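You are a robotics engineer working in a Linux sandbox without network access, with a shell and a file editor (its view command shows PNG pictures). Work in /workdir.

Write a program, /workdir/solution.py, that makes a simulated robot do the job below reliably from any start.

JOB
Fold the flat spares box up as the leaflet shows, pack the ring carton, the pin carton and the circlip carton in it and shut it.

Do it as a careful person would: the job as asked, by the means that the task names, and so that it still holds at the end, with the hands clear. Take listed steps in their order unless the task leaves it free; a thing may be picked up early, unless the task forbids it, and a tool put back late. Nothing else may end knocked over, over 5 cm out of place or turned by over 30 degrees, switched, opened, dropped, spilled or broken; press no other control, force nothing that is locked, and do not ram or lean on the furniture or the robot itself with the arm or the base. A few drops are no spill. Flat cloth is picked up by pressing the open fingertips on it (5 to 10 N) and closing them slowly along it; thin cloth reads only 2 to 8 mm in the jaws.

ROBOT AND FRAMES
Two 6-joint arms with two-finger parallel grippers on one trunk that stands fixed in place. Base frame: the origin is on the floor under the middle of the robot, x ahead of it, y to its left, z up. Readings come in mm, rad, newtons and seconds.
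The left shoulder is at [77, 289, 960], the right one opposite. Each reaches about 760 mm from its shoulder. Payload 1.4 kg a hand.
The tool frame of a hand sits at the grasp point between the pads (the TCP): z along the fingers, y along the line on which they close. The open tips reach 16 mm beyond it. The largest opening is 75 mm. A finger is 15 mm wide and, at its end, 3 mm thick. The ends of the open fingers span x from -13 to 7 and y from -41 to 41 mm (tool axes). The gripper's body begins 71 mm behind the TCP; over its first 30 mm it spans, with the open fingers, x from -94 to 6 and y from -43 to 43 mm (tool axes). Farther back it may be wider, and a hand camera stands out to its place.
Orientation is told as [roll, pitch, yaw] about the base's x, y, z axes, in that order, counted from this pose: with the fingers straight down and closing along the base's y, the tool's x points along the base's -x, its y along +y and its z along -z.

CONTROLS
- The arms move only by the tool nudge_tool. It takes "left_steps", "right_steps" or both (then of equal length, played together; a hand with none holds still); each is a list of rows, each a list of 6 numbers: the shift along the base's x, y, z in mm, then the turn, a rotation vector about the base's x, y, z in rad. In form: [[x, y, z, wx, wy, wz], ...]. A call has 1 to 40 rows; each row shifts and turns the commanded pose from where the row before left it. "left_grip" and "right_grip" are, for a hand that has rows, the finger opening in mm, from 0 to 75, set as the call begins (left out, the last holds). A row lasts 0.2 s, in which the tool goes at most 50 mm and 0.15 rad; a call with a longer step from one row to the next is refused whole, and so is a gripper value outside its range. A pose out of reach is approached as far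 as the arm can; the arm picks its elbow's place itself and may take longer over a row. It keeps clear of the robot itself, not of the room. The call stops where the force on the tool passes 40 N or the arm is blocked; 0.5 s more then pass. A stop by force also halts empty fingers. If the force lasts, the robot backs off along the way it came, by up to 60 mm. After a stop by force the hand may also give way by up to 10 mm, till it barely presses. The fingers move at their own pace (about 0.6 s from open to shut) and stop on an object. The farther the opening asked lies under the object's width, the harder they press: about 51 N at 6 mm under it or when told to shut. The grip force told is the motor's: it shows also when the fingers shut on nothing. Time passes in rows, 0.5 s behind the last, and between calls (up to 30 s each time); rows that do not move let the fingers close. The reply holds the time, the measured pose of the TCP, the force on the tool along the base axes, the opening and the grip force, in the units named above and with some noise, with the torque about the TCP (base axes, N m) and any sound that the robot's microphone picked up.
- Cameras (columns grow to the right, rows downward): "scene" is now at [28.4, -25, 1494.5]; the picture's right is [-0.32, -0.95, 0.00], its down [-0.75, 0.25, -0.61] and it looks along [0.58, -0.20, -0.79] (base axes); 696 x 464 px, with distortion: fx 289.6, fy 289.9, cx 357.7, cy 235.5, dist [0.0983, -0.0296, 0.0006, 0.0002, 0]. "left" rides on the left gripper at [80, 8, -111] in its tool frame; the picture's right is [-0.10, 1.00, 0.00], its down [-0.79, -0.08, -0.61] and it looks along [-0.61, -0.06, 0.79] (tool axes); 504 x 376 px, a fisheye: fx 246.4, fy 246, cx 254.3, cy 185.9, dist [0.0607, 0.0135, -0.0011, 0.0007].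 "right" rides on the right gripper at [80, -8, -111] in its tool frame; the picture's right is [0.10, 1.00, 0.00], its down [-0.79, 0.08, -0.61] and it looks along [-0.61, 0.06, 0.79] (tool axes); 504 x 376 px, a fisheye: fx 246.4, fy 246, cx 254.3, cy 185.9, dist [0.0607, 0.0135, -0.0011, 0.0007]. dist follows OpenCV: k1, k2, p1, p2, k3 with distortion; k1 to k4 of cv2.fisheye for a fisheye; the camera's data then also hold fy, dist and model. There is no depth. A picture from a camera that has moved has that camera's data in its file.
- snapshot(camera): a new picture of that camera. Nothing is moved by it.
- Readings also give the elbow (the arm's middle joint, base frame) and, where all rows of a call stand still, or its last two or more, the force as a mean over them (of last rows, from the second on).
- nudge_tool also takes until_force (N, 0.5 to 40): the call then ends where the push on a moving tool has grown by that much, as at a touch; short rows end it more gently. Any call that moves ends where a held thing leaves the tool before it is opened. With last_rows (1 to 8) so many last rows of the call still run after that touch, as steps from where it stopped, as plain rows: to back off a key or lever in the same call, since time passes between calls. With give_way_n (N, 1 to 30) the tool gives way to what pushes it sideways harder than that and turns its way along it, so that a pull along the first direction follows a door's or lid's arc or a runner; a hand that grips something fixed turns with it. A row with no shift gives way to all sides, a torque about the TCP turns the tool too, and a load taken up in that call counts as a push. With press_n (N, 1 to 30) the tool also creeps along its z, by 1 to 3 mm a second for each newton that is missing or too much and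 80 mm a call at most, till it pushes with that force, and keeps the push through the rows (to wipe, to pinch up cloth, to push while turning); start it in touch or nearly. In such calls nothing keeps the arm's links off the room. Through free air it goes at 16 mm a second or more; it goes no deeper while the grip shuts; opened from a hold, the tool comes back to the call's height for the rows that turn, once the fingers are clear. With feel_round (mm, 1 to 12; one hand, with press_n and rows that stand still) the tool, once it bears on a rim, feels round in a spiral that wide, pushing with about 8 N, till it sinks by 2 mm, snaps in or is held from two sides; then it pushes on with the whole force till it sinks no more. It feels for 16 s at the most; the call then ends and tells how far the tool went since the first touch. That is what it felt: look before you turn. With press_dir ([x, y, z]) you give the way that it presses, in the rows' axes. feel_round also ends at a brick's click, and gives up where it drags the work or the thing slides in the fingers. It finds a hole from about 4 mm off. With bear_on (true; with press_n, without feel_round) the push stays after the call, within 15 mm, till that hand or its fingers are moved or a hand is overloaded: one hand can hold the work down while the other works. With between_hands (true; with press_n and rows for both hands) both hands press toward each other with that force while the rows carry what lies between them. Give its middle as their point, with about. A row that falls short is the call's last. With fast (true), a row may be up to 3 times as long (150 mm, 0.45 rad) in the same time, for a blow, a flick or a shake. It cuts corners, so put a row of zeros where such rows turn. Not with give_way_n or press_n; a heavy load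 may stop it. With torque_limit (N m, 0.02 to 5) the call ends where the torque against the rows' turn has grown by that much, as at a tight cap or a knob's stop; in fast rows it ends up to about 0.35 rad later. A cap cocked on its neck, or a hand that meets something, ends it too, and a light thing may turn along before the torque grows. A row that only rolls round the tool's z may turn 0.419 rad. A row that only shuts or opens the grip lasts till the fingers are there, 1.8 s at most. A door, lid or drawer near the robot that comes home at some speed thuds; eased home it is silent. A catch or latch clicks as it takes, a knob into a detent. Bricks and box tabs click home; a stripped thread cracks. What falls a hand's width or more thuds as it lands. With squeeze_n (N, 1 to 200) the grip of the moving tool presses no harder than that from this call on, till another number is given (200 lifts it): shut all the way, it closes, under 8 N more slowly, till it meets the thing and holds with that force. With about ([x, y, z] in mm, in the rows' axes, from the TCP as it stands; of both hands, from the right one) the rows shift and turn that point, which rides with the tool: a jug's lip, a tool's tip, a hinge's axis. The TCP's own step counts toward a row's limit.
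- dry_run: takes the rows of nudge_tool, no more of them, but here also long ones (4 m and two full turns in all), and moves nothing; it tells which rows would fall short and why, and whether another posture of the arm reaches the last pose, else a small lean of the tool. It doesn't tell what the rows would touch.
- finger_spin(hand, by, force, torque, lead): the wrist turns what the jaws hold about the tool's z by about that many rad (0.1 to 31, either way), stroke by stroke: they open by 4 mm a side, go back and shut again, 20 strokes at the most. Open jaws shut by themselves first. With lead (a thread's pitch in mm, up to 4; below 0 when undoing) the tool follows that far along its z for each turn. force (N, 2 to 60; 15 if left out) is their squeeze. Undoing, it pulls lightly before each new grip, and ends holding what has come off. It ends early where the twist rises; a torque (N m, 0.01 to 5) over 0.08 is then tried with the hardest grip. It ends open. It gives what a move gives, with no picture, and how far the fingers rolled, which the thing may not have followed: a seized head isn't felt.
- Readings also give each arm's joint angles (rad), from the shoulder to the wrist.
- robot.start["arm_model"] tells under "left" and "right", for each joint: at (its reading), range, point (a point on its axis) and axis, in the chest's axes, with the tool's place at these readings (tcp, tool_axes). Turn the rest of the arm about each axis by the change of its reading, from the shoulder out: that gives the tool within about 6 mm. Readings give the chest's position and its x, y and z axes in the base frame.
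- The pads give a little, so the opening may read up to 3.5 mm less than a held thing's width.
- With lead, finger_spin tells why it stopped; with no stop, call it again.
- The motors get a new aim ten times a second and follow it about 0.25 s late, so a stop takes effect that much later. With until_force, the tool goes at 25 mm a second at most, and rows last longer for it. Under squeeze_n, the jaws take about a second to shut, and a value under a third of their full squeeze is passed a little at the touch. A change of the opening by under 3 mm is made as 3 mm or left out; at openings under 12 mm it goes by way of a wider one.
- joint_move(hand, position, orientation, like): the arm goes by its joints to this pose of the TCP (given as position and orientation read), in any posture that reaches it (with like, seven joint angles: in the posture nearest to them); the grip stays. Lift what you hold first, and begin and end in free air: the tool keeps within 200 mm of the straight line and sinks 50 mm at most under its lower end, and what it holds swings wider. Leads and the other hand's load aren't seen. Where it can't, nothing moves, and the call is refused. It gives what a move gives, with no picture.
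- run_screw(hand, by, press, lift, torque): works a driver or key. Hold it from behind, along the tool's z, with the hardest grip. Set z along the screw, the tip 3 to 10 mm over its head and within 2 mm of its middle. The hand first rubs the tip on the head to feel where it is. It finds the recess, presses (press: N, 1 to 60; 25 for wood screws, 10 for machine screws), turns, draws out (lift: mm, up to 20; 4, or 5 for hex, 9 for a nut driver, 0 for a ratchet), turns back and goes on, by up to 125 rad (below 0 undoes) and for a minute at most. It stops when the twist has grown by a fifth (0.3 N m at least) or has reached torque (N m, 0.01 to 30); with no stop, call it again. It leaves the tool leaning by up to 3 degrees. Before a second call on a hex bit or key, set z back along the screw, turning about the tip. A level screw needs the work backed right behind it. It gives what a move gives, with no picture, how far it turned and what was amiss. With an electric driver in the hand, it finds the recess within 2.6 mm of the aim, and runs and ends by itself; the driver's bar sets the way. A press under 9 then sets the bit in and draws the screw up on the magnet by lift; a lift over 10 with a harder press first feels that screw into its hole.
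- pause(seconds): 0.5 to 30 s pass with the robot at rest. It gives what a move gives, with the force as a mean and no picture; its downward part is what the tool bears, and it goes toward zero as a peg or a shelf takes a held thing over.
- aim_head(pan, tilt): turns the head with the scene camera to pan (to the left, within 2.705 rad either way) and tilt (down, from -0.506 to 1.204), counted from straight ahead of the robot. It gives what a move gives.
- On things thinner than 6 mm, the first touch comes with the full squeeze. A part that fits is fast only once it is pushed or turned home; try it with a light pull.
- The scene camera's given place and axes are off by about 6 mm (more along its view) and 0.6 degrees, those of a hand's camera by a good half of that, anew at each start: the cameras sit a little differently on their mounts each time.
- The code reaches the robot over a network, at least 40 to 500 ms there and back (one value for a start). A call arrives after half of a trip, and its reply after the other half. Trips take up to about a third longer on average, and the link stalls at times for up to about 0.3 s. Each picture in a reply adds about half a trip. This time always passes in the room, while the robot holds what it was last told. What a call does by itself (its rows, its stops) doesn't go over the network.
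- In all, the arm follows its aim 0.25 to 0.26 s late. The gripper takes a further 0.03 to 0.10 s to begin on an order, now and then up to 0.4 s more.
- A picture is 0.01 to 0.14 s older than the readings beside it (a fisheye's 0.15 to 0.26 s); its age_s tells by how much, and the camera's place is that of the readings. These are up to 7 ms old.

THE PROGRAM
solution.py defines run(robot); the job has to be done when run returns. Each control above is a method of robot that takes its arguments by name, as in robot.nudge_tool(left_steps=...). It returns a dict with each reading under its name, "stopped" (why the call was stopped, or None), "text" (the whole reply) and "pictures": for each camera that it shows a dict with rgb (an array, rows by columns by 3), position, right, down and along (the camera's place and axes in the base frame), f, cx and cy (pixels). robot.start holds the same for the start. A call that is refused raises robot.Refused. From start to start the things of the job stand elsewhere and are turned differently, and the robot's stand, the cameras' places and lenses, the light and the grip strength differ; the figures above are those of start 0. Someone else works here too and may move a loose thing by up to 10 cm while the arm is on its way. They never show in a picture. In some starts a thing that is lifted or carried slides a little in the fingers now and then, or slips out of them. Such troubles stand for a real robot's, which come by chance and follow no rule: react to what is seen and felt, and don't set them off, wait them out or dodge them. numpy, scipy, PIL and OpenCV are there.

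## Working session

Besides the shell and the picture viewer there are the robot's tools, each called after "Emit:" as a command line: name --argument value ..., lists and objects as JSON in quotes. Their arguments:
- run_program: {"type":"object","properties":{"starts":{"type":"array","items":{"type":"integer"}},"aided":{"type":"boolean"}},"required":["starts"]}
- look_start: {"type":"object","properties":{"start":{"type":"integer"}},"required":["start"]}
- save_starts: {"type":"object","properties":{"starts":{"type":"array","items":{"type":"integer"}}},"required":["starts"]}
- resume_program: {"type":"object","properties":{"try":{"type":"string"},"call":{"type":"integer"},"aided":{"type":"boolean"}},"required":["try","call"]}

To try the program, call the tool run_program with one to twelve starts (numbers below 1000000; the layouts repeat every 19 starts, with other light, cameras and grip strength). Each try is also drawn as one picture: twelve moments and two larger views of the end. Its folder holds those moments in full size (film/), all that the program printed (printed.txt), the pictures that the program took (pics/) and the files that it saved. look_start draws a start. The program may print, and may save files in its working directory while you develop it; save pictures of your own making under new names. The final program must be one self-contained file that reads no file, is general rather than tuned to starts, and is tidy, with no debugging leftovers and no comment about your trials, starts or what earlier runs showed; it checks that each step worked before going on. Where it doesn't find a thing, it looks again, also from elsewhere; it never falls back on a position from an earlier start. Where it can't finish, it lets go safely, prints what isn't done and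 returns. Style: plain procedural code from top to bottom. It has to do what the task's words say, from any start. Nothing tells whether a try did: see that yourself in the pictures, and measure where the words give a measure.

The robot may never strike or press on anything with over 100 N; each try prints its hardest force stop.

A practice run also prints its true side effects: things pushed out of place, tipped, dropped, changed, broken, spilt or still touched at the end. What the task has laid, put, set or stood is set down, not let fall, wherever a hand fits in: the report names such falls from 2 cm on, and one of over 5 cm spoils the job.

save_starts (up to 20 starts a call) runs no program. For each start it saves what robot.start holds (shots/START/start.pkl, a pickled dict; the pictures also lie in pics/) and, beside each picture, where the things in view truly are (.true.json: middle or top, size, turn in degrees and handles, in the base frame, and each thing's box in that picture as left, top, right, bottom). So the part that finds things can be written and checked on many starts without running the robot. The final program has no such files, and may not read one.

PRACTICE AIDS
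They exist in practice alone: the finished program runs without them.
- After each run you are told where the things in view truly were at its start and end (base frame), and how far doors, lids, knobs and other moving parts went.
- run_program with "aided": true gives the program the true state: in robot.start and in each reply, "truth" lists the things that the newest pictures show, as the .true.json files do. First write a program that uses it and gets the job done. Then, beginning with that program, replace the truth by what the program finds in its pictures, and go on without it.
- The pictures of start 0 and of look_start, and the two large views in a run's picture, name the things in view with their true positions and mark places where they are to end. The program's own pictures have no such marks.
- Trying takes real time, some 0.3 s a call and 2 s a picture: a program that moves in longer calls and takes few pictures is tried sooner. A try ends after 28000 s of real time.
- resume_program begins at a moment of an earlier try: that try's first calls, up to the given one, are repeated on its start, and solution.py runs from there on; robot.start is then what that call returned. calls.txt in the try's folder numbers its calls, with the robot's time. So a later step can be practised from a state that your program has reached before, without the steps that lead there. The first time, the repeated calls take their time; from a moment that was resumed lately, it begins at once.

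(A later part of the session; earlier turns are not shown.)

Emit:
run_program --starts '[1,7,13,17,9,14,10,5]' --aided true

```text
start 1: the program ran to its end; ended at 441 s after 210 calls; force stops 0; side effects: none; picture: runs/079_start1/film.png
truly, at the start (base frame, mm): flat spares box middle [490.0, 120.0, 741.0], turned 4.0 degrees; ring carton middle [612.0, -178.0, 749.0], turned -52.0 degrees; flat spares box inside top [490.0, 122.0, 743.0], turned 4.0 degrees; pin carton middle [485.0, -88.0, 750.0], turned 15.0 degrees; circlip carton middle [445.0, -173.0, 749.0], turned -140.0 degrees; flat spares box left side middle [370.0, 112.0, 741.0], turned to 0.0 degrees (shut 90.0, open 0.0); flat spares box left back ear middle [364.0, 207.0, 741.0], turned to 0.0 degrees (shut 90.0, open 0.0); flat spares box left front ear middle [376.0, 15.0, 741.0], turned to -0.0 degrees (shut 90.0, open 0.0); flat spares box inner wall middle [500.0, -30.0, 741.0], turned to -0.0 degrees (shut 90.0, open 0.0); flat spares box wall top middle [498.0, -3.0, 741.0], turned to -0.0 degrees (shut 90.0, open 0.0); flat spares box front wall middle [497.0, 25.0, 741.0], turned to -0.0 degrees (shut 90.0, open 0.0); flat spares box left lid wing middle [368.0, 302.0, 741.0], turned to 0.0 degrees (shut 90.0, open 0.0); flat spares box back wall middle [484.0, 216.0, 741.0], turned to -0.0 degrees (shut 90.0, open 0.0); flat spares box lid middle [478.0, 306.0, 741.0], turned to 0.0 degrees (shut 90.0, open 0.0); flat spares box right front ear middle [617.0, 31.0, 741.0], turned to -0.0 degrees (shut 90.0, open 0.0); flat spares box right side middle [611.0, 128.0, 741.0], turned to 0.0 degrees (shut 90.0, open 0.0)
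truly, at the end (base frame, mm): flat spares box middle [454.0, 125.0, 742.0], turned 54.0 degrees; ring carton middle [612.0, -178.0, 749.0], turned -52.0 degrees; flat spares box inside top [453.0, 126.0, 743.0], turned 54.0 degrees; pin carton middle [485.0, -88.0, 750.0], turned 15.0 degrees; circlip carton middle [445.0, -173.0, 749.0], turned -140.0 degrees; flat spares box right lid wing middle [366.0, 325.0, 742.0], turned to 0.0 degrees (shut 90.0, open 0.0); flat spares box lid flap middle [234.0, 285.0, 741.0], turned to -0.0 degrees (shut 90.0, open 0.0); flat spares box right back ear middle [437.0, 264.0, 765.0], turned to 0.1 degrees (shut 90.0, open 0.0); flat spares box lid middle [303.0, 235.0, 742.0], turned to -0.0 degrees (shut 90.0, open 0.0); flat spares box back wall middle [377.0, 181.0, 742.0], turned to 0.0 degrees (shut 90.0, open 0.0); flat spares box right side middle [514.0, 208.0, 765.0], turned to 76.2 degrees (shut 90.0, open 0.0); flat spares box left lid wing middle [236.0, 147.0, 742.0], turned to 0.1 degrees (shut 90.0, open 0.0); flat spares box left back ear middle [317.0, 99.0, 765.0], turned to 0.0 degrees (shut 90.0, open 0.0); flat spares box left side middle [394.0, 43.0, 765.0], turned to 77.4 degrees (shut 90.0, open 0.0)
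truly, parts that move: flat spares box left side turns from 90 (shut) to 0 (open) degrees: 0 at the start, 0 to 132.7 on the way, 77.4 at the end; flat spares box left back ear turns from 90 (shut) to 0 (open) degrees: 0 at the start, 0 to 0 on the way, 0 at the end; flat spares box left front ear turns from 90 (shut) to 0 (open) degrees: -0 at the start, -0 to -0 on the way, -0 at the end; flat spares box inner wall turns from 90 (shut) to 0 (open) degrees: -0 at the start, -0 to -0 on the way, -0 at the end; flat spares box wall top turns from 90 (shut) to 0 (open) degrees: -0 at the start, -0 to -0 on the way, -0 at the end; flat spares box front wall turns from 90 (shut) to 0 (open) degrees: -0 at the start, -0 to 0.1 on the way, 0 at the end; flat spares box left lid wing turns from 90 (shut) to 0 (open) degrees: 0 at the start, 0 to 0.1 on the way, 0.1 at the end; flat spares box back wall turns from 90 (shut) to 0 (open) degrees: -0 at the start, -0.1 to -0 on the way, 0 at the end

start 7: the program ran to its end; ended at 299 s after 133 calls; force stops 0; side effects: none; picture: runs/079_start7/film.png
truly, at the start (base frame, mm): flat spares box middle [509.0, 208.0, 741.0], turned 13.0 degrees; ring carton middle [574.0, -42.0, 749.0], turned 146.0 degrees; flat spares box inside top [509.0, 209.0, 743.0], turned 13.0 degrees; pin carton middle [499.0, -83.0, 750.0], turned 90.0 degrees; circlip carton middle [517.0, -164.0, 749.0], turned 143.0 degrees; flat spares box left side middle [392.0, 181.0, 741.0], turned to 0.0 degrees (shut 90.0, open 0.0); flat spares box left front ear middle [414.0, 86.0, 741.0], turned to -0.0 degrees (shut 90.0, open 0.0); flat spares box left back ear middle [371.0, 274.0, 741.0], turned to 0.0 degrees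 (shut 90.0, open 0.0); flat spares box front wall middle [531.0, 114.0, 741.0], turned to -0.0 degrees (shut 90.0, open 0.0); flat spares box back wall middle [488.0, 301.0, 741.0], turned to -0.0 degrees (shut 90.0, open 0.0); flat spares box wall top middle [537.0, 88.0, 741.0], turned to -0.0 degrees (shut 90.0, open 0.0); flat spares box left lid wing middle [360.0, 368.0, 741.0], turned to 0.0 degrees (shut 90.0, open 0.0); flat spares box inner wall middle [543.0, 62.0, 741.0], turned to 0.0 degrees (shut 90.0, open 0.0); flat spares box lid middle [468.0, 389.0, 741.0], turned to 0.0 degrees (shut 90.0, open 0.0); flat spares box right side middle [627.0, 235.0, 741.0], turned to 0.0 degrees (shut 90.0, open 0.0); flat spares box right front ear middle [649.0, 140.0, 741.0], turned to -0.0 degrees (shut 90.0, open 0.0)
truly, at the end (base frame, mm): flat spares box middle [464.0, 173.0, 742.0], turned 44.0 degrees; ring carton middle [574.0, -42.0, 749.0], turned 146.0 degrees; flat spares box inside top [462.0, 174.0, 743.0], turned 44.0 degrees; pin carton middle [499.0, -83.0, 750.0], turned 90.0 degrees; circlip carton middle [517.0, -164.0, 749.0], turned 143.0 degrees; flat spares box lid flap middle [273.0, 368.0, 741.0], turned to 0.0 degrees (shut 90.0, open 0.0); flat spares box lid middle [333.0, 306.0, 742.0], turned to -0.0 degrees (shut 90.0, open 0.0); flat spares box right lid wing middle [410.0, 385.0, 742.0], turned to 0.1 degrees (shut 90.0, open 0.0); flat spares box right back ear middle [470.0, 312.0, 765.0], turned to -0.8 degrees (shut 90.0, open 0.0); flat spares box left lid wing middle [253.0, 231.0, 742.0], turned to 0.0 degrees (shut 90.0, open 0.0); flat spares box back wall middle [397.0, 241.0, 742.0], turned to 0.0 degrees (shut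 90.0, open 0.0); flat spares box left back ear middle [323.0, 169.0, 764.0], turned to 0.0 degrees (shut 90.0, open 0.0); flat spares box right side middle [536.0, 244.0, 765.0], turned to 77.8 degrees (shut 90.0, open 0.0); flat spares box left side middle [390.0, 101.0, 765.0], turned to 73.2 degrees (shut 90.0, open 0.0)
truly, parts that move: flat spares box left side turns from 90 (shut) to 0 (open) degrees: 0 at the start, 0 to 127.8 on the way, 73.2 at the end; flat spares box left front ear turns from 90 (shut) to 0 (open) degrees: -0 at the start, -0 to -0 on the way, -0 at the end; flat spares box left back ear turns from 90 (shut) to 0 (open) degrees: 0 at the start, 0 to 0 on the way, 0 at the end; flat spares box front wall turns from 90 (shut) to 0 (open) degrees: -0 at the start, -0 to 0.1 on the way, 0 at the end; flat spares box back wall turns from 90 (shut) to 0 (open) degrees: -0 at the start, -0 to 0.4 on the way, 0 at the end; flat spares box wall top turns from 90 (shut) to 0 (open) degrees: -0 at the start, -0 to -0 on the way, -0 at the end; flat spares box left lid wing turns from 90 (shut) to 0 (open) degrees: 0 at the start, 0 to 0 on the way, 0 at the end; flat spares box inner wall turns from 90 (shut) to 0 (open) degrees: 0 at the start, 0 to 0 on the way, -0 at the end

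start 13: the program ran to its end; ended at 483 s after 189 calls; force stops 0; side effects: none; picture: runs/079_start13/film.png
truly, at the start (base frame, mm): flat spares box middle [459.0, 157.0, 741.0], turned 20.0 degrees; ring carton middle [509.0, -105.0, 749.0], turned 111.0 degrees; flat spares box inside top [458.0, 159.0, 743.0], turned 20.0 degrees; pin carton middle [408.0, -192.0, 750.0], turned -41.0 degrees; circlip carton middle [630.0, -114.0, 749.0], turned -91.0 degrees; flat spares box left side middle [345.0, 117.0, 741.0], turned to 0.0 degrees (shut 90.0, open 0.0); flat spares box left back ear middle [313.0, 207.0, 741.0], turned to 0.0 degrees (shut 90.0, open 0.0); flat spares box left front ear middle [378.0, 25.0, 741.0], turned to -0.0 degrees (shut 90.0, open 0.0); flat spares box left lid wing middle [292.0, 299.0, 741.0], turned to 0.0 degrees (shut 90.0, open 0.0); flat spares box inner wall middle [509.0, 16.0, 741.0], turned to -0.0 degrees (shut 90.0, open 0.0); flat spares box wall top middle [500.0, 41.0, 741.0], turned to -0.0 degrees (shut 90.0, open 0.0); flat spares box back wall middle [427.0, 247.0, 741.0], turned to -0.0 degrees (shut 90.0, open 0.0); flat spares box front wall middle [491.0, 67.0, 741.0], turned to -0.0 degrees (shut 90.0, open 0.0); flat spares box lid middle [396.0, 333.0, 741.0], turned to -0.0 degrees (shut 90.0, open 0.0); flat spares box right side middle [573.0, 198.0, 741.0], turned to 0.0 degrees (shut 90.0, open 0.0); flat spares box lid flap middle [368.0, 414.0, 741.0], turned to 0.0 degrees (shut 90.0, open 0.0)
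truly, at the end (base frame, mm): flat spares box middle [408.0, 134.0, 742.0], turned 29.0 degrees; ring carton middle [509.0, -105.0, 749.0], turned 111.0 degrees; flat spares box inside top [407.0, 136.0, 743.0], turned 29.0 degrees; pin carton middle [408.0, -192.0, 750.0], turned -41.0 degrees; circlip carton middle [630.0, -114.0, 749.0], turned -91.0 degrees; flat spares box lid flap middle [277.0, 373.0, 742.0], turned to 0.0 degrees (shut 90.0, open 0.0); flat spares box lid middle [318.0, 298.0, 741.0], turned to 0.0 degrees (shut 90.0, open 0.0); flat spares box right lid wing middle [414.0, 353.0, 742.0], turned to 0.1 degrees (shut 90.0, open 0.0); flat spares box right back ear middle [451.0, 266.0, 765.0], turned to -1.3 degrees (shut 90.0, open 0.0); flat spares box left lid wing middle [220.0, 247.0, 742.0], turned to 0.0 degrees (shut 90.0, open 0.0); flat spares box back wall middle [362.0, 218.0, 742.0], turned to -0.0 degrees (shut 90.0, open 0.0); flat spares box left back ear middle [273.0, 169.0, 765.0], turned to -0.2 degrees (shut 90.0, open 0.0); flat spares box right side middle [496.0, 182.0, 765.0], turned to 80.3 degrees (shut 90.0, open 0.0); flat spares box left side middle [318.0, 85.0, 765.0], turned to 77.4 degrees (shut 90.0, open 0.0)
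truly, parts that move: flat spares box left side turns from 90 (shut) to 0 (open) degrees: 0 at the start, 0 to 134.2 on the way, 77.4 at the end; flat spares box left back ear turns from 90 (shut) to 0 (open) degrees: 0 at the start, -0.2 to 0 on the way, -0.2 at the end; flat spares box left front ear turns from 90 (shut) to 0 (open) degrees: -0 at the start, -0.2 to -0 on the way, -0.2 at the end; flat spares box left lid wing turns from 90 (shut) to 0 (open) degrees: 0 at the start, 0 to 0 on the way, 0 at the end; flat spares box inner wall turns from 90 (shut) to 0 (open) degrees: -0 at the start, -0 to -0 on the way, -0 at the end; flat spares box wall top turns from 90 (shut) to 0 (open) degrees: -0 at the start, -0 to -0 on the way, -0 at the end; flat spares box back wall turns from 90 (shut) to 0 (open) degrees: -0 at the start, -0 to 0.2 on the way, -0 at the end; flat spares box front wall turns from 90 (shut) to 0 (open) degrees: -0 at the start, -0 to 0.1 on the way, 0 at the end

start 17: the program ran to its end; ended at 440 s after 175 calls; force stops 1, the hardest at 40 N; side effects: none; picture: runs/079_start17/film.png
truly, at the start (base frame, mm): flat spares box middle [427.0, 135.0, 741.0], turned 36.0 degrees; ring carton middle [315.0, -131.0, 749.0], turned -164.0 degrees; flat spares box inside top [426.0, 136.0, 743.0], turned 36.0 degrees; pin carton middle [535.0, -163.0, 750.0], turned -39.0 degrees; circlip carton middle [515.0, -101.0, 749.0], turned -160.0 degrees; flat spares box back wall middle [371.0, 213.0, 741.0], turned to -0.0 degrees (shut 90.0, open 0.0); flat spares box left back ear middle [274.0, 142.0, 741.0], turned to 0.0 degrees (shut 90.0, open 0.0); flat spares box lid middle [319.0, 286.0, 741.0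], turned to -0.0 degrees (shut 90.0, open 0.0); flat spares box left lid wing middle [227.0, 224.0, 741.0], turned to 0.0 degrees (shut 90.0, open 0.0); flat spares box left side middle [329.0, 65.0, 741.0], turned to 0.0 degrees (shut 90.0, open 0.0); flat spares box right back ear middle [469.0, 283.0, 741.0], turned to 0.0 degrees (shut 90.0, open 0.0); flat spares box right lid wing middle [406.0, 353.0, 741.0], turned to 0.0 degrees (shut 90.0, open 0.0); flat spares box right side middle [525.0, 205.0, 741.0], turned to 0.0 degrees (shut 90.0, open 0.0); flat spares box lid flap middle [268.0, 356.0, 741.0], turned to 0.0 degrees (shut 90.0, open 0.0); flat spares box front wall middle [483.0, 57.0, 741.0], turned to -0.0 degrees (shut 90.0, open 0.0); flat spares box left front ear middle [386.0, -15.0, 741.0], turned to -0.0 degrees (shut 90.0, open 0.0)
truly, at the end (base frame, mm): flat spares box middle [386.0, 72.0, 742.0], turned 37.0 degrees; ring carton middle [315.0, -131.0, 749.0], turned -164.0 degrees; flat spares box inside top [385.0, 73.0, 743.0], turned 37.0 degrees; pin carton middle [535.0, -163.0, 750.0], turned -39.0 degrees; circlip carton middle [515.0, -101.0, 749.0], turned -160.0 degrees; flat spares box right lid wing middle [359.0, 289.0, 742.0], turned to 0.0 degrees (shut 90.0, open 0.0); flat spares box lid flap middle [221.0, 289.0, 742.0], turned to 0.1 degrees (shut 90.0, open 0.0); flat spares box right back ear middle [411.0, 211.0, 764.0], turned to -0.1 degrees (shut 90.0, open 0.0); flat spares box lid middle [274.0, 220.0, 742.0], turned to -0.0 degrees (shut 90.0, open 0.0); flat spares box back wall middle [328.0, 148.0, 742.0], turned to 0.0 degrees (shut 90.0, open 0.0); flat spares box left lid wing middle [184.0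, 156.0, 742.0], turned to 0.0 degrees (shut 90.0, open 0.0); flat spares box right side middle [469.0, 135.0, 764.0], turned to 72.1 degrees (shut 90.0, open 0.0); flat spares box left back ear middle [248.0, 86.0, 765.0], turned to -0.9 degrees (shut 90.0, open 0.0); flat spares box left front ear middle [364.0, -67.0, 765.0], turned to -0.9 degrees (shut 90.0, open 0.0)
truly, parts that move: flat spares box back wall turns from 90 (shut) to 0 (open) degrees: -0 at the start, -0.3 to -0 on the way, 0 at the end; flat spares box left back ear turns from 90 (shut) to 0 (open) degrees: 0 at the start, -0.9 to 0 on the way, -0.9 at the end; flat spares box lid turns from 90 (shut) to 0 (open) degrees: -0 at the start, -0.1 to 0.2 on the way, -0 at the end; flat spares box left lid wing turns from 90 (shut) to 0 (open) degrees: 0 at the start, 0 to 0 on the way, 0 at the end; flat spares box left side turns from 90 (shut) to 0 (open) degrees: 0 at the start, 0 to 134.6 on the way, 78.2 at the end; flat spares box right back ear turns from 90 (shut) to 0 (open) degrees: 0 at the start, -0.1 to 0.1 on the way, -0.1 at the end; flat spares box right lid wing turns from 90 (shut) to 0 (open) degrees: 0 at the start, 0 to 0 on the way, 0 at the end; flat spares box right side turns from 90 (shut) to 0 (open) degrees: 0 at the start, 0 to 134.1 on the way, 72.1 at the end

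start 9: the program ran to its end; ended at 12 s after 7 calls; force stops 0; side effects: none; picture: runs/079_start9/film.png
truly, at the start (base frame, mm): flat spares box middle [494.0, 115.0, 741.0], turned 0.0 degrees; ring carton middle [457.0, -171.0, 749.0], turned -111.0 degrees; flat spares box inside top [494.0, 117.0, 743.0], turned 0.0 degrees; pin carton middle [669.0, -77.0, 750.0], turned 164.0 degrees; circlip carton middle [362.0, -132.0, 749.0], turned -41.0 degrees; flat spares box left side middle [374.0, 114.0, 741.0], turned to 0.0 degrees (shut 90.0, open 0.0); flat spares box left back ear middle [373.0, 210.0, 741.0], turned to 0.0 degrees (shut 90.0, open 0.0); flat spares box left front ear middle [374.0, 17.0, 741.0], turned to -0.0 degrees (shut 90.0, open 0.0); flat spares box left lid wing middle [383.0, 304.0, 741.0], turned to 0.0 degrees (shut 90.0, open 0.0); flat spares box inner wall middle [495.0, -35.0, 741.0], turned to 0.0 degrees (shut 90.0, open 0.0); flat spares box back wall middle [494.0, 211.0, 741.0], turned to -0.0 degrees (shut 90.0, open 0.0); flat spares box wall top middle [495.0, -8.0, 741.0], turned to -0.0 degrees (shut 90.0, open 0.0); flat spares box front wall middle [495.0, 19.0, 741.0], turned to -0.0 degrees (shut 90.0, open 0.0); flat spares box lid middle [493.0, 301.0, 741.0], turned to 0.0 degrees (shut 90.0, open 0.0); flat spares box right side middle [615.0, 116.0, 741.0], turned to 0.0 degrees (shut 90.0, open 0.0); flat spares box right back ear middle [614.0, 211.0, 741.0], turned to 0.0 degrees (shut 90.0, open 0.0)
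truly, at the end (base frame, mm): flat spares box middle [494.0, 115.0, 741.0], turned 0.0 degrees; ring carton middle [457.0, -171.0, 749.0], turned -111.0 degrees; flat spares box inside top [494.0, 117.0, 743.0], turned 0.0 degrees; pin carton middle [669.0, -77.0, 750.0], turned 164.0 degrees; circlip carton middle [362.0, -132.0, 749.0], turned -41.0 degrees; flat spares box left lid wing middle [383.0, 304.0, 741.0], turned to 0.0 degrees (shut 90.0, open 0.0); flat spares box left back ear middle [373.0, 210.0, 741.0], turned to 0.0 degrees (shut 90.0, open 0.0); flat spares box lid flap middle [493.0, 387.0, 741.0], turned to 0.0 degrees (shut 90.0, open 0.0); flat spares box lid middle [493.0, 301.0, 741.0], turned to 0.0 degrees (shut 90.0, open 0.0); flat spares box back wall middle [494.0, 211.0, 741.0], turned to -0.0 degrees (shut 90.0, open 0.0); flat spares box left side middle [374.0, 114.0, 741.0], turned to 0.0 degrees (shut 90.0, open 0.0); flat spares box right lid wing middle [604.0, 305.0, 741.0], turned to 0.0 degrees (shut 90.0, open 0.0)
truly, parts that move: flat spares box left side turns from 90 (shut) to 0 (open) degrees: 0 at the start, 0 to 0 on the way, 0 at the end; flat spares box left back ear turns from 90 (shut) to 0 (open) degrees: 0 at the start, 0 to 0 on the way, 0 at the end; flat spares box left front ear turns from 90 (shut) to 0 (open) degrees: -0 at the start, -0 to -0 on the way, -0 at the end; flat spares box left lid wing turns from 90 (shut) to 0 (open) degrees: 0 at the start, 0 to 0 on the way, 0 at the end; flat spares box inner wall turns from 90 (shut) to 0 (open) degrees: 0 at the start, 0 to 0 on the way, 0 at the end; flat spares box back wall turns from 90 (shut) to 0 (open) degrees: -0 at the start, -0 to -0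 on the way, -0 at the end; flat spares box wall top turns from 90 (shut) to 0 (open) degrees: -0 at the start, -0 to -0 on the way, -0 at the end; flat spares box front wall turns from 90 (shut) to 0 (open) degrees: -0 at the start, -0 to -0 on the way, -0 at the end

start 14: the program ran to its end; ended at 349 s after 154 calls; force stops 0; side effects: none; picture: runs/079_start14/film.png
truly, at the start (base frame, mm): flat spares box middle [301.0, 43.0, 741.0], turned 7.0 degrees; ring carton middle [238.0, -277.0, 749.0], turned -94.0 degrees; flat spares box inside top [301.0, 45.0, 743.0], turned 7.0 degrees; pin carton middle [200.0, -173.0, 750.0], turned 138.0 degrees; circlip carton middle [333.0, -280.0, 749.0], turned -172.0 degrees; flat spares box left side middle [181.0, 29.0, 741.0], turned to 0.0 degrees (shut 90.0, open 0.0); flat spares box back wall middle [290.0, 138.0, 741.0], turned to -0.0 degrees (shut 90.0, open 0.0); flat spares box front wall middle [312.0, -52.0, 741.0], turned to -0.0 degrees (shut 90.0, open 0.0); flat spares box wall top middle [315.0, -79.0, 741.0], turned to -0.0 degrees (shut 90.0, open 0.0); flat spares box left back ear middle [170.0, 124.0, 741.0], turned to 0.0 degrees (shut 90.0, open 0.0); flat spares box left front ear middle [192.0, -68.0, 741.0], turned to -0.0 degrees (shut 90.0, open 0.0); flat spares box right side middle [421.0, 57.0, 741.0], turned to 0.0 degrees (shut 90.0, open 0.0); flat spares box inner wall middle [318.0, -106.0, 741.0], turned to -0.0 degrees (shut 90.0, open 0.0); flat spares box right back ear middle [410.0, 151.0, 741.0], turned to 0.0 degrees (shut 90.0, open 0.0); flat spares box right front ear middle [432.0, -40.0, 741.0], turned to -0.0 degrees (shut 90.0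, open 0.0); flat spares box lid middle [280.0, 228.0, 741.0], turned to -0.0 degrees (shut 90.0, open 0.0)
truly, at the end (base frame, mm): flat spares box middle [385.0, 47.0, 742.0], turned 6.0 degrees; ring carton middle [238.0, -277.0, 749.0], turned -94.0 degrees; flat spares box inside top [385.0, 49.0, 743.0], turned 6.0 degrees; pin carton middle [200.0, -173.0, 750.0], turned 138.0 degrees; circlip carton middle [333.0, -280.0, 749.0], turned -172.0 degrees; flat spares box lid flap middle [356.0, 318.0, 741.0], turned to 0.0 degrees (shut 90.0, open 0.0); flat spares box lid middle [365.0, 232.0, 742.0], turned to -0.0 degrees (shut 90.0, open 0.0); flat spares box left lid wing middle [255.0, 223.0, 742.0], turned to 0.0 degrees (shut 90.0, open 0.0); flat spares box right lid wing middle [474.0, 247.0, 742.0], turned to 0.0 degrees (shut 90.0, open 0.0); flat spares box left back ear middle [273.0, 131.0, 765.0], turned to 0.1 degrees (shut 90.0, open 0.0); flat spares box back wall middle [375.0, 142.0, 742.0], turned to 0.0 degrees (shut 90.0, open 0.0); flat spares box right back ear middle [476.0, 153.0, 765.0], turned to -0.2 degrees (shut 90.0, open 0.0); flat spares box inner wall middle [401.0, -102.0, 742.0], turned to -0.0 degrees (shut 90.0, open 0.0); flat spares box left front ear middle [294.0, -61.0, 765.0], turned to 0.1 degrees (shut 90.0, open 0.0); flat spares box left side middle [283.0, 36.0, 765.0], turned to 74.6 degrees (shut 90.0, open 0.0); leaflet middle [611.0, 130.0, 873.0], turned -87.0 degrees
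truly, parts that move: flat spares box left side turns from 90 (shut) to 0 (open) degrees: 0 at the start, 0 to 128.9 on the way, 74.6 at the end; flat spares box back wall turns from 90 (shut) to 0 (open) degrees: -0 at the start, -0.1 to 0.1 on the way, 0 at the end; flat spares box front wall turns from 90 (shut) to 0 (open) degrees: -0 at the start, -0 to 0.1 on the way, 0.1 at the end; flat spares box wall top turns from 90 (shut) to 0 (open) degrees: -0 at the start, -0 to -0 on the way, -0 at the end; flat spares box left back ear turns from 90 (shut) to 0 (open) degrees: 0 at the start, 0 to 0.1 on the way, 0.1 at the end; flat spares box left front ear turns from 90 (shut) to 0 (open) degrees: -0 at the start, -0 to 0.1 on the way, 0.1 at the end; flat spares box right side turns from 90 (shut) to 0 (open) degrees: 0 at the start, 0 to 134.2 on the way, 77.4 at the end; flat spares box inner wall turns from 90 (shut) to 0 (open) degrees: -0 at the start, -0 to -0 on the way, -0 at the end

start 10: the program ran to its end; ended at 281 s after 143 calls; force stops 0; side effects: none; picture: runs/079_start10/film.png
truly, at the start (base frame, mm): flat spares box middle [331.0, 113.0, 741.0], turned 15.0 degrees; ring carton middle [319.0, -183.0, 749.0], turned 128.0 degrees; flat spares box inside top [331.0, 114.0, 743.0], turned 15.0 degrees; pin carton middle [199.0, -94.0, 750.0], turned -164.0 degrees; circlip carton middle [416.0, -123.0, 749.0], turned 89.0 degrees; flat spares box front wall middle [355.0, 20.0, 741.0], turned to -0.0 degrees (shut 90.0, open 0.0); flat spares box back wall middle [307.0, 205.0, 741.0], turned to -0.0 degrees (shut 90.0, open 0.0); flat spares box left side middle [214.0, 82.0, 741.0], turned to 0.0 degrees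 (shut 90.0, open 0.0); flat spares box wall top middle [362.0, -7.0, 741.0], turned to -0.0 degrees (shut 90.0, open 0.0); flat spares box right side middle [448.0, 143.0, 741.0], turned to 0.0 degrees (shut 90.0, open 0.0); flat spares box left front ear middle [239.0, -12.0, 741.0], turned to -0.0 degrees (shut 90.0, open 0.0); flat spares box left back ear middle [191.0, 175.0, 741.0], turned to 0.0 degrees (shut 90.0, open 0.0); flat spares box inner wall middle [369.0, -33.0, 741.0], turned to -0.0 degrees (shut 90.0, open 0.0); flat spares box right front ear middle [472.0, 49.0, 741.0], turned to -0.0 degrees (shut 90.0, open 0.0); flat spares box right back ear middle [424.0, 235.0, 741.0], turned to 0.0 degrees (shut 90.0, open 0.0); flat spares box lid middle [284.0, 293.0, 741.0], turned to -0.0 degrees (shut 90.0, open 0.0)
truly, at the end (base frame, mm): flat spares box middle [384.0, 93.0, 742.0], turned 6.0 degrees; ring carton middle [319.0, -183.0, 749.0], turned 128.0 degrees; flat spares box inside top [384.0, 95.0, 743.0], turned 6.0 degrees; pin carton middle [199.0, -94.0, 750.0], turned -164.0 degrees; circlip carton middle [416.0, -123.0, 749.0], turned 89.0 degrees; flat spares box lid flap middle [354.0, 364.0, 742.0], turned to 0.0 degrees (shut 90.0, open 0.0); flat spares box lid middle [364.0, 278.0, 742.0], turned to -0.0 degrees (shut 90.0, open 0.0); flat spares box left lid wing middle [254.0, 269.0, 742.0], turned to 0.0 degrees (shut 90.0, open 0.0); flat spares box left back ear middle [273.0, 176.0, 765.0], turned to 0.0 degrees (shut 90.0, open 0.0); flat spares box right lid wing middle [473.0, 293.0, 742.0], turned to 0.0 degrees (shut 90.0, open 0.0); flat spares box back wall middle [374.0, 188.0, 742.0], turned to 0.0 degrees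 (shut 90.0, open 0.0); flat spares box right back ear middle [475.0, 199.0, 765.0], turned to -0.0 degrees (shut 90.0, open 0.0); flat spares box left side middle [283.0, 82.0, 765.0], turned to 77.0 degrees (shut 90.0, open 0.0); leaflet middle [614.0, 177.0, 873.0], turned -91.0 degrees; flat spares box right side middle [486.0, 104.0, 765.0], turned to 76.2 degrees (shut 90.0, open 0.0)
truly, parts that move: flat spares box front wall turns from 90 (shut) to 0 (open) degrees: -0 at the start, -0 to 0.2 on the way, 0.1 at the end; flat spares box back wall turns from 90 (shut) to 0 (open) degrees: -0 at the start, -0.3 to -0 on the way, 0 at the end; flat spares box left side turns from 90 (shut) to 0 (open) degrees: 0 at the start, 0 to 132.6 on the way, 77 at the end; flat spares box wall top turns from 90 (shut) to 0 (open) degrees: -0 at the start, -0 to -0 on the way, -0 at the end; flat spares box right side turns from 90 (shut) to 0 (open) degrees: 0 at the start, 0 to 134 on the way, 76.2 at the end; flat spares box left front ear turns from 90 (shut) to 0 (open) degrees: -0 at the start, -0 to 0.2 on the way, -0 at the end; flat spares box left back ear turns from 90 (shut) to 0 (open) degrees: 0 at the start, 0 to 0 on the way, 0 at the end; flat spares box inner wall turns from 90 (shut) to 0 (open) degrees: -0 at the start, -0 to -0 on the way, -0 at the end

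start 5: the program ran to its end; ended at 307 s after 137 calls; force stops 0; side effects: none; picture: runs/079_start5/film.png
truly, at the start (base frame, mm): flat spares box middle [367.0, 73.0, 741.0], turned 40.0 degrees; ring carton middle [548.0, -103.0, 749.0], turned 148.0 degrees; flat spares box inside top [366.0, 74.0, 743.0], turned 40.0 degrees; pin carton middle [608.0, 44.0, 750.0], turned 177.0 degrees; circlip carton middle [419.0, -175.0, 749.0], turned 180.0 degrees; flat spares box left front ear middle [338.0, -79.0, 741.0], turned to -0.0 degrees (shut 90.0, open 0.0); flat spares box back wall middle [306.0, 146.0, 741.0], turned to -0.0 degrees (shut 90.0, open 0.0); flat spares box left side middle [275.0, -5.0, 741.0], turned to 0.0 degrees (shut 90.0, open 0.0); flat spares box left back ear middle [214.0, 68.0, 741.0], turned to 0.0 degrees (shut 90.0, open 0.0); flat spares box lid middle [247.0, 215.0, 741.0], turned to 0.0 degrees (shut 90.0, open 0.0); flat spares box front wall middle [429.0, 0.0, 741.0], turned to -0.0 degrees (shut 90.0, open 0.0); flat spares box wall top middle [447.0, -21.0, 741.0], turned to -0.0 degrees (shut 90.0, open 0.0); flat spares box right back ear middle [398.0, 223.0, 741.0], turned to 0.0 degrees (shut 90.0, open 0.0); flat spares box inner wall middle [464.0, -42.0, 741.0], turned to 0.0 degrees (shut 90.0, open 0.0); flat spares box left lid wing middle [161.0, 147.0, 741.0], turned to 0.0 degrees (shut 90.0, open 0.0); flat spares box right side middle [460.0, 151.0, 741.0], turned to 0.0 degrees (shut 90.0, open 0.0)
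truly, at the end (base frame, mm): flat spares box middle [365.0, 73.0, 742.0], turned 40.0 degrees; ring carton middle [548.0, -103.0, 749.0], turned 148.0 degrees; flat spares box inside top [364.0, 74.0, 743.0], turned 40.0 degrees; pin carton middle [608.0, 44.0, 750.0], turned 177.0 degrees; circlip carton middle [419.0, -175.0, 749.0], turned 180.0 degrees; leaflet middle [443.0, 395.0, 873.0], turned -34.0 degrees; flat spares box right lid wing middle [328.0, 288.0, 742.0], turned to 0.1 degrees (shut 90.0, open 0.0); flat spares box lid flap middle [190.0, 281.0, 742.0], turned to 0.0 degrees (shut 90.0, open 0.0); flat spares box right back ear middle [382.0, 211.0, 765.0], turned to -1.4 degrees (shut 90.0, open 0.0); flat spares box lid middle [245.0, 215.0, 742.0], turned to -0.0 degrees (shut 90.0, open 0.0); flat spares box back wall middle [304.0, 146.0, 742.0], turned to 0.0 degrees (shut 90.0, open 0.0); flat spares box right side middle [443.0, 138.0, 765.0], turned to 78.1 degrees (shut 90.0, open 0.0); flat spares box left lid wing middle [159.0, 147.0, 742.0], turned to 0.2 degrees (shut 90.0, open 0.0); flat spares box left back ear middle [225.0, 80.0, 765.0], turned to 0.0 degrees (shut 90.0, open 0.0); flat spares box left front ear middle [349.0, -68.0, 765.0], turned to -0.0 degrees (shut 90.0, open 0.0)
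truly, parts that move: flat spares box left front ear turns from 90 (shut) to 0 (open) degrees: -0 at the start, -0 to -0 on the way, -0 at the end; flat spares box back wall turns from 90 (shut) to 0 (open) degrees: -0 at the start, -0 to 0.1 on the way, 0 at the end; flat spares box left side turns from 90 (shut) to 0 (open) degrees: 0 at the start, 0 to 130.5 on the way, 74.8 at the end; flat spares box left back ear turns from 90 (shut) to 0 (open) degrees: 0 at the start, 0 to 0 on the way, 0 at the end; flat spares box lid turns from 90 (shut) to 0 (open) degrees: 0 at the start, -0.1 to 0 on the way, -0 at the end; flat spares box front wall turns from 90 (shut) to 0 (open) degrees: -0 at the start, -0 to 0.2 on the way, 0.1 at the end; flat spares box wall top turns from 90 (shut) to 0 (open) degrees: -0 at the start, -0.1 to -0 on the way, -0.1 at the end; flat spares box right back ear turns from 90 (shut) to 0 (open) degrees: 0 at the start, -1.5 to 1.1 on the way, -1.4 at the end
```

```bash
cd /workdir; ./p "" 300 'press|!!|--- (end|fail)|slide|File|Error|pry|pushed'
```

```text
== 079_start1
  32 >> pry side-: l 0.0/1.5 at 0.0 z [   0.    0. -100.] hold [0, 0] [ -0.  -0. 100.] var 0.0 0s
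      press[w74.8 I81,-0.5 O155,-2.7 t0] shift[w75.0 I81,-0.4 O156,-2.7 t0] shut[w65.0 I82,-0.1 O147,-3.2 t0] 24[w49.0 I85,2.3 O130,22.2 t12] wait[w49.0 I85,2.3 O130,22.2 t12]   45 l 80/81 97/104 112/116 box 490 120 y4 (-2 -4 -0) s- 12/15
       pushed 100% 5.1 N  s- 88
       pushed 100% 2.9 N  s- 132
  75 >> slide l at [-100.  -30.   24.] from [487. 116.   4.] to [455. 120.  52.]
  87 >> pry side+: l 0.0/1.3 at 35.0 z [   0.   -0. -100.] hold [0, 0] [ -0.   0. 100.] var 0.0 8s
      press[w74.8 I74,1.5 O149,-1.3 t0] shift[w74.8 I75,1.4 O149,-1.1 t0] shut[w66.2 I77,1.3 O144,-1.2 t0] 44[w49.2 I80,5.3 O115,40.0 t23] wait[w49.2 I80,5.2 O115,40.3 t23]  100 l 78/80 93/96 44/49 box 456 125 y53 (-2 -3 -0) s+ 23
       pushed 99% 4.2 N  s+ 92
       pushed 100% 2.7 N  s+ 131
       pushed 100% 2.2 N  s+ 128
       pushed 100% 2.3 N  s+ 76
       pushed 100% 2.1 N  s+ 118
       pushed 99% 2.1 N  s+ 126
       pushed 99% 2.2 N  s+ 128
--- end at call 206, clock 425
== 079_start10
  33 >> pry side+: l 0.0/1.1 at 0.0 z [  2.  27. -96.] hold [0, 0] [  0.  -0. 100.] var 0.0 0s
      press[w74.9 I73,4.6 O148,2.0 t0] shift[w74.9 I72,4.3 O147,1.8 t0] shut[w69.5 I73,4.0 O142,1.6 t0] 34[w50.4 I74,4.7 O117,31.6 t4] wait[w50.4 I74,4.9 O116,32.0 t4]   46 l 74/86 51/52 44/47 box 332 113 y15 (-1 -1 -0) s+ 4/8
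       pushed 99% 4.1 N  s+ 73
       pushed 98% 2.9 N  s+ 131
  77 >> slide l at [105.1 -30.   24. ] from [331. 112.  14.] to [380.  90.   8.]
  93 >> pry side-: l 0.0/0.5 at 0.0 z [   0.    0. -100.] hold [0, 0] [  0.  -0. 100.] var 0.0 4s
      press[w74.9 I80,2.9 O155,0.4 t0] shift[w74.9 I79,3.0 O154,0.3 t0] shut[w65.2 I84,2.9 O149,0.4 t0] 34[w58.7 I85,5.5 O134,38.5 t49] wait[w48.2 I88,5.7 O128,33.1 t20]  108 l 80/83 58/67 126/126 box 384 93 y6 (-2 +0 +0) s- 20
       pushed 97% 4.1 N  s- 87
       pushed 99% 3.6 N  s- 131
--- end at call 139, clock 265
== 079_start13
  32 >> pry side-: l 0.0/0.8 at 0.0 z [   0.   -0. -100.] hold [0, 0] [  0.   0. 100.] var 0.0 0s
      press[w74.9 I80,-0.1 O155,-2.3 t0] shift[w74.9 I79,-0.2 O154,-2.6 t0] shut[w66.6 I83,-0.6 O150,-2.9 t-0] 34[w55.4 I88,4.1 O133,35.9 t46] wait[w51.2 I89,4.3 O131,34.0 t19]   45 l 69/71 69/73 114/118 box 459 157 y20 (+3 +2 +1) s- 19
       pushed 99% 4.2 N  s- 87
       pushed 100% 2.8 N  s- 133
  75 >> slide l at [-102.2  -30.    24. ] from [461. 160.  21.] to [410. 150.  30.]
  87 >> pry side+: l 0.0/1.9 at 35.0 z [  1.  14. -99.] hold [0, 0] [ -0.   0. 100.] var 0.0 6s
      press[w74.8 I75,2.5 O150,-0.5 t0] shift[w74.8 I76,2.7 O150,0.0 t0] shut[w67.5 I79,2.6 O147,0.0 t0] 24[w51.4 I81,2.1 O129,21.5 t0] wait[w51.5 I81,2.1 O129,22.1 t0]  100 l 94/94 66/69 68/72 box 410 148 y28 (+3 +2 +1)
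 100 >> pry side+: l 0.0/2.6 at 0.0 z [  1.  14. -99.] hold [0, 0] [  0.  -0. 100.] var 0.5 0s
      press[w74.8 I76,2.4 O150,0.2 t0] shift[w74.8 I74,2.3 O148,-0.3 t0] shut[w68.0 I77,2.8 O145,0.5 t0] 24[w52.4 I79,2.1 O127,22.0 t0] wait[w48.6 I79,2.2 O124,21.0 t0]  113 l 79/80 67/69 60/63 box 412 149 y28 (+3 +1 +1)
 113 >> pry side+: l 0.0/3.6 at 0.0 z [  1.  14. -99.] hold [0, 0] [  0.   0. 100.] var 1.0 7s
      press[w74.3 I77,3.1 O151,0.6 t0] shift[w74.3 I76,2.9 O150,0.4 t0] shut[w66.8 I78,2.9 O144,0.5 t0] 24[w50.7 I79,2.4 O126,21.5 t0] wait[w50.8 I80,2.4 O126,21.9 t0]  126 l 81/83 67/70 62/65 box 414 149 y28 (+3 +2 +1)
 126 >> slide l at [-102.4    0.    24. ] from [417. 151.  29.] to [410. 135.  30.]
 136 >> pry side+: l 0.0/4.4 at 35.0 z [  1.  14. -99.] hold [0, 0] [  0.  -0. 100.] var 1.5 4s
      press[w74.9 I76,2.2 O150,-0.4 t0] shift[w74.9 I74,2.1 O149,-0.8 t0] shut[w67.2 I77,2.1 O144,-0.5 t0] 24[w58.4 I84,2.2 O137,25.4 t35] wait[w50.4 I91,2.0 O137,23.6 t31]  149 l 96/97 72/74 68/70 box 409 132 y29 (+4 +3 +0) s+ 13
       pushed 100% 3.8 N  s+ 85
       pushed 99% 3.7 N  s+ 135
--- end at call 185, clock 461
== 079_start14
  49 >> pry side+: l 0.0/1.4 at 0.0 z [  1.  14. -99.] hold [0, 0] [  0.   0. 100.] var 0.0 0s
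      press[w74.5 I76,3.0 O150,0.2 t0] shift[w74.5 I75,2.5 O150,0.2 t0] shut[w67.3 I80,2.4 O147,0.4 t-0] 24[w60.8 I82,3.7 O137,28.2 t34] wait[w60.8 I82,3.5 O137,28.2 t34]   62 l 80/81 52/52 44/44 box 304 43 y7 (-3 +1 +0) s+ 14/17
       pushed 100% 3.6 N  s+ 85
       pushed 100% 3.1 N  s+ 134
  96 >> slide l at [102.7   0.   24. ] from [302.  46.   7.] to [380.  45.   7.]
 108 >> pry side-: l 0.0/0.6 at 0.0 z [   0.   -0. -100.] hold [0, 0] [  0.  -0. 100.] var 0.0 2s
      press[w74.9 I79,0.2 O154,-2.1 t0] shift[w74.9 I79,0.3 O154,-2.2 t0] shut[w67.7 I82,-0.2 O150,-2.6 t0] 34[w60.5 I80,2.7 O131,35.4 t50] wait[w51.1 I86,3.0 O129,31.7 t21]  121 l 77/78 66/69 121/122 box 386 47 y6 (-3 +1 +1) s- 21
       pushed 97% 3.8 N  s- 88
       pushed 98% 3.4 N  s- 127
--- end at call 150, clock 331
== 079_start17
  29 >> pry side-: l 0.0/0.1 at 0.0 z [ -1. -14. -99.] hold [0, 0] [  0.  -0. 100.] var 0.0 0s
      press[w74.9 I80,-0.5 O154,-2.5 t0] shift[w74.9 I79,0.2 O154,-1.8 t0] shut[w67.3 I83,0.2 O150,-2.0 t-0] 44[w48.3 I81,2.9 O116,36.0 t7] wait[w48.3 I81,3.4 O116,36.9 t7]    [37] stopped in row 2 (left hand): the force on the tool passed its limit at 40 N (the readings are from after the stop); th
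       pushed 100% 4.1 N  s- 80
       pushed 100% 3.8 N  s- 134
  71 >> pry side+: l 0.0/2.1 at 35.0 z [  1.  14. -99.] hold [0, 0] [ -0.   0. 100.] var 0.0 0s
      press[w74.5 I76,1.8 O150,-0.8 t0] shift[w74.5 I75,1.7 O150,-0.9 t0] shut[w68.8 I78,1.1 O147,-1.2 t0] 24[w52.1 I78,1.9 O126,21.7 t0] wait[w48.3 I78,1.7 O123,20.5 t0]   86 l 94/94 80/82 128/134 box 435 137 y35 (-5 -1 -0)
  86 >> pry side+: l 0.0/3.0 at 35.0 z [  1.  14. -99.] hold [0, 0] [  0.  -0. 100.] var 0.5 0s
      press[w74.5 I75,-0.3 O149,-3.1 t0] shift[w74.5 I74,0.0 O149,-2.7 t0] shut[w68.8 I76,-0.4 O145,-3.1 t0] 24[w49.8 I77,1.0 O123,19.3 t0] wait[w49.8 I77,1.1 O123,20.3 t0]   99 l 96/96 78/80 131/136 box 436 138 y35 (-4 -1 -0)
  99 >> slide r at [-101.1  -30.    24. ] from [432. 137.  35.] to [380.  75.  38.]
 110 >> pry side+: l 0.0/2.6 at 0.0 z [   0.   -0. -100.] hold [0, 0] [ -0.  -0. 100.] var 1.0 6s
      press[w74.5 I74,-0.1 O148,-3.2 t0] shift[w74.5 I75,0.9 O150,-1.7 t0] shut[w70.3 I76,0.1 O146,-2.7 t-0] 24[w62.3 I78,1.4 O135,25.7 t34] wait[w51.3 I80,0.9 O127,21.0 t13]  124 l 89/92 88/91 52/54 box 387 72 y37 (-5 -1 +0) s+ 13
       pushed 97% 3.3 N  s+ 80
       pushed 100% 2.5 N  s+ 134
       pushed 99% 2.1 N  s+ 133
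--- end at call 171, clock 421
== 079_start5
  29 >> pry side-: l 0.0/0.4 at -35.0 z [   0.   -0. -100.] hold [0, 0] [  0.   0. 100.] var 0.0 0s
      press[w74.5 I76,1.1 O151,-1.8 t0] shift[w74.5 I77,1.0 O151,-1.6 t0] shut[w68.6 I79,1.0 O147,-1.8 t-0] 44[w52.1 I81,3.3 O118,40.0 t28] wait[w47.9 I81,3.1 O115,36.6 t28]   42 l 63/65 77/77 65/70 box 367 73 y40 (+9 +1 +0) s- 28
       pushed 100% 4.8 N  s- 101
       pushed 99% 2.6 N  s- 130
  71 >> pry side+: l 0.0/1.0 at 35.0 z [  1.  14. -99.] hold [0, 0] [  0.   0. 100.] var 0.0 0s
      press[w74.5 I77,3.2 O151,0.7 t0] shift[w74.5 I76,3.2 O151,0.9 t0] shut[w65.8 I80,3.0 O146,0.8 t0] 44[w49.0 I80,5.1 O115,39.1 t0] wait[w49.0 I81,5.0 O115,39.6 t0]   86 l 71/71 82/84 39/42 box 364 72 y40 (+8 -0 +1)
  86 >> pry side+: l 0.0/1.4 at 0.0 z [  1.  14. -99.] hold [0, 0] [  0.  -0. 100.] var 0.5 0s
      press[w74.5 I75,1.2 O149,-1.5 t0] shift[w74.5 I74,1.3 O148,-1.3 t0] shut[w68.2 I77,1.7 O145,-0.6 t0] 34[w60.5 I79,3.9 O128,38.5 t53] wait[w50.8 I92,4.0 O132,35.2 t47]   99 l 62/64 79/80 41/44 box 365 73 y40 (+8 -0 +1) s+ 24
       pushed 100% 5.2 N  s+ 102
       pushed 100% 3.3 N  s+ 134
--- end at call 133, clock 289
== 079_start7
  32 >> pry side-: l 0.0/1.8 at 0.0 z [   0.    0. -100.] hold [0, 0] [  0.  -0. 100.] var 0.0 0s
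      press[w75.0 I78,1.0 O153,-1.5 t0] shift[w75.0 I79,-0.8 O154,-3.2 t0] shut[w66.4 I83,-1.0 O150,-3.3 t-0] 24[w51.0 I81,4.4 O128,24.1 t6] wait[w51.0 I81,4.3 O128,24.0 t6]   45 l 68/73 74/77 103/106 box 507 207 y13 (+7 -0 -0) s- 6
       pushed 100% 5.7 N  s- 91
       pushed 99% 3.1 N  s- 127
  74 >> slide l at [-101.6  -30.    24. ] from [513. 206.  12.] to [470. 180.  45.]
  86 >> pry side+: l 0.0/4.2 at 35.0 z [   0.   -0. -100.] hold [0, 0] [ -0.  -0. 100.] var 0.0 6s
      press[w74.5 I73,2.5 O148,-0.6 t0] shift[w74.5 I74,3.5 O148,0.6 t0] shut[w67.4 I75,2.4 O142,-0.6 t0] 24[w53.3 I84,4.1 O133,26.5 t13] wait[w49.6 I85,4.0 O130,24.6 t13]   99 l 89/92 74/79 100/104 box 463 173 y44 (+8 +1 +0) s+ 13
       pushed 100% 3.9 N  s+ 85
       pushed 100% 3.4 N  s+ 134
--- end at call 129, clock 281
== 079_start9
   7 !! the box was not found 
  File "solution.py", line 3042, in run
  File "solution.py", line 1449, in survey
  File "solution.py", line 1372, in locate_box
--- fail at call 7, clock 11
```

```bash
cd /workdir && ./p 079_start1/ 170 | sed -n '14,60p'; ./p 079_start17 400 | sed -n '7,12p'; cat dev/offline.py; cat src/d_things.py | sed -n 1,60p
```

```text
== ckpt_raise_sides.pkl
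== ckpt_survey.pkl
== film
== film.png
== log.pkl
== out.txt
== pics
== printed.txt
== solution.py
  42 l 70/71 85/88 118/124 box 433 135 y35 (-4 -1 -0) s- 7
  42 >> lift side-: r 0.1/0.7 at [-145.    0.] z [  9.  17. -98.] hold [32.  0.] [-41. -25. -88.] var 0.0 1s
  46 r 74/79 box 432 135 y35 (-3 -0 -0)
       pushed 100% 4.1 N  s- 80
  58 r 69/71 58/62 57/65 box 432 135 y35 (-4 -0 -0) s- 44/41
  58 >> stroke side-: r 0.1/0.3 at [-145.  -45.] z [ 23.  24. -94.] hold [32.  0.] [0. 0. 0.] var 0.0 1s
"""loads the built solution without running it; make(start) gives a job at the true layout"""
import sys,pickle,json,glob,os
os.chdir('/tmp'); src=open('/workdir/solution.py').read(); exec(compile(src,'solution.py','exec')); print=_print
def make(s):
    st=pickle.load(open(f'/workdir/shots/{s}/start.pkl','rb')); job=new_job(SimpleNamespace(start=st))
    T={}
    for f in glob.glob(f'/workdir/shots/{s}/**/*.true.json',recursive=True):
        for t in json.load(open(f))['things']: T[t['name']]=t
    b=T['flat spares box']; job.x[[0,1,5]]=*b['centre'][:2],b['yaw']*DEG
    view=_new_view(job,'scene',st['pictures']['scene']); find_leaflet(job,view)
    job.table=(np.array([-500.,-1000]),10.,np.ones((200,200),np.float32))
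    job.cartons={k[:-7]:(np.array(t['centre']),spin(2,t['yaw']*DEG)) for k,t in T.items() if 'carton' in k}
    for h in HANDS: job.arms[h].q=solve_joints(h,*park_pose(h))[0]
    return job
def load(run,label):
    d=glob.glob(f'/workdir/runs/{run}*')[0]; n,state,_=pickle.load(open(f'{d}/ckpt_{label}.pkl','rb'))
    state.setdefault('tried',[])
    return SimpleNamespace(robot=None,reply={},**state)
def views_of(run):
    d=glob.glob(f'/workdir/runs/{run}*')[0]; log,views=pickle.load(open(d+'/log.pkl','rb')); out=[]
    for c,name,pic,buf,state,truth in views:
        out.append(SimpleNamespace(call=c,name=name,pic=dict(pic,rgb=cv2.imdecode(buf,1)),job=SimpleNamespace(robot=None,reply={},**state),truth=truth))
    return log,out
# ---------------------------------------------------------------- finding things on the table

CARTON_SIZE = {"ring": np.array([56.0, 56.0, 18.0]), "pin": np.array([54.0, 22.0, 20.0]),
               "circlip": np.array([40.0, 30.0, 18.0])}
CARTON_COLOUR = {"ring": (2, 0, 0.35), "pin": (0, 1, 0.45), "circlip": (1, 0, 0.22)}  # channel, over channel, by
LEAFLET_HALF, LEAFLET_HEIGHT, LEAFLET_LEAN = 210.0, 265.0, 28 * DEG
CARTON_POINTS = grid_points([-0.5, 0, 0.5], [-0.5, 0, 0.5], [-0.5, 0.5])


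def table_map(job, view, middle, reach, step, height):
    """A picture laid on the level plane at height, as logarithms of its colours. Rows run along x."""
    offsets = step * np.arange(-int(reach / step), int(reach / step) + 1)
    x, y = np.meshgrid(middle[0] + offsets, middle[1] + offsets, indexing="ij")
    points = np.stack([x, y, np.full(x.shape, height)], -1)
    camera = view_camera(job, view)
    pixels = project(view.picture, camera, points)
    seen = (sample(view.mask, pixels, 1.0) < 0.5) & (unit(local(camera, points))[..., 2] > 0.3)
    colours = np.log(sample(cv2.GaussianBlur(view.picture["rgb"].astype(np.float32), (0, 0), 0.7), pixels, 0.0) + 6)
    near = seen & (np.hypot(x - middle[0], y - middle[1]) < 330) & (np.ptp(colours, axis=-1) < 0.33)
    colours = colours - (np.median(colours[near], 0) if near.any() else 0)
    return SimpleNamespace(points=points, step=step, seen=seen, colours=colours, eye=camera[0], height=height)


def soft(values, width):
    return np.clip(values / width, -1, 1)


def card_likeness(chart):
    warmth, light = chart.colours[..., 0] - chart.colours[..., 2], chart.colours.mean(-1)
    return np.minimum(soft(warmth - 0.25, 0.1), soft(light + 0.75, 0.1))


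def shadow_of(chart, points):
    """Where the chart shows points that lie above or below its plane."""
    return (chart.eye + (points - chart.eye) * (chart.eye[2] - chart.height) / (chart.eye[2] - points[..., 2:]))[..., :2]


def match_shape(chart, likeness, shapes, near, reach, yaws, ring):
    """Searches a chart for a thing within reach of the point near. Returns how well it matches, and x, y and yaw.

    shapes are its convex parts as points round its middle; a ring that wide round them should look unlike it.
    """
    half = int((max(np.abs(shadow_of(chart, near + part @ spin(2, yaw).T) - near[:2]).max()
                    for part in shapes for yaw in yaws) + ring) / chart.step) + 2
    image = cv2.copyMakeBorder((likeness * chart.seen).astype(np.float32), *[half] * 4, cv2.BORDER_CONSTANT, value=0)
    allowed = (np.linalg.norm(chart.points[..., :2] - near[:2], axis=-1) <= reach).astype(np.uint8)
    disc = cv2.getStructuringElement(cv2.MORPH_ELLIPSE, (2 * round(ring / chart.step) + 1,) * 2)
    best = (-1.0, 0.0, 0.0, 0.0)
    for yaw in yaws:
        shape = np.zeros((2 * half + 1,) * 2, np.uint8)
        for part in shapes:
            corners = (shadow_of(chart, near + part @ spin(2, yaw).T) - near[:2]) / chart.step + half
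            cv2.fillConvexPoly(shape, cv2.convexHull((corners[:, ::-1] * 16).round().astype(np.int32)), 1, shift=4)
        around = cv2.dilate(shape, disc) - shape
        pattern = (shape / shape.sum() - around / around.sum()).astype(np.float32) / 2
        _, score, _, (j, i) = cv2.minMaxLoc(cv2.matchTemplate(image, pattern, cv2.TM_CCORR), allowed)
        best = max(best, (score, *chart.points[i, j, :2], yaw))
    return best

grep: /workdir/runs/079_start1/calls.txt/out.txt: Not a directory
grep: /workdir/runs/079_start1/ckpt_100.pkl/out.txt: Not a directory
grep: /workdir/runs/079_start1/ckpt_118.pkl/out.txt: Not a directory
grep: /workdir/runs/079_start1/ckpt_135.pkl/out.txt: Not a directory
grep: /workdir/runs/079_start1/ckpt_148.pkl/out.txt: Not a directory
grep: /workdir/runs/079_start1/ckpt_161.pkl/out.txt: Not a directory
grep: /workdir/runs/079_start1/ckpt_175.pkl/out.txt: Not a directory
grep: /workdir/runs/079_start1/ckpt_190.pkl/out.txt: Not a directory
grep: /workdir/runs/079_start1/ckpt_32.pkl/out.txt: Not a directory
grep: /workdir/runs/079_start1/ckpt_45.pkl/out.txt: Not a directory
grep: /workdir/runs/079_start1/ckpt_61.pkl/out.txt: Not a directory
grep: /workdir/runs/079_start1/ckpt_75.pkl/out.txt: Not a directory
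grep: /workdir/runs/079_start1/ckpt_end.pkl/out.txt: Not a directory
grep: /workdir/runs/079_start1/ckpt_raise_sides.pkl/out.txt: Not a directory
grep: /workdir/runs/079_start1/ckpt_survey.pkl/out.txt: Not a directory
grep: /workdir/runs/079_start1/film/out.txt: No such file or directory
grep: /workdir/runs/079_start1/film.png/out.txt: Not a directory
grep: /workdir/runs/079_start1/log.pkl/out.txt: Not a directory
grep: /workdir/runs/079_start1/out.txt/out.txt: Not a directory
grep: /workdir/runs/079_start1/pics/out.txt: No such file or directory
grep: /workdir/runs/079_start1/printed.txt/out.txt: Not a directory
grep: /workdir/runs/079_start1/solution.py/out.txt: Not a directory
```

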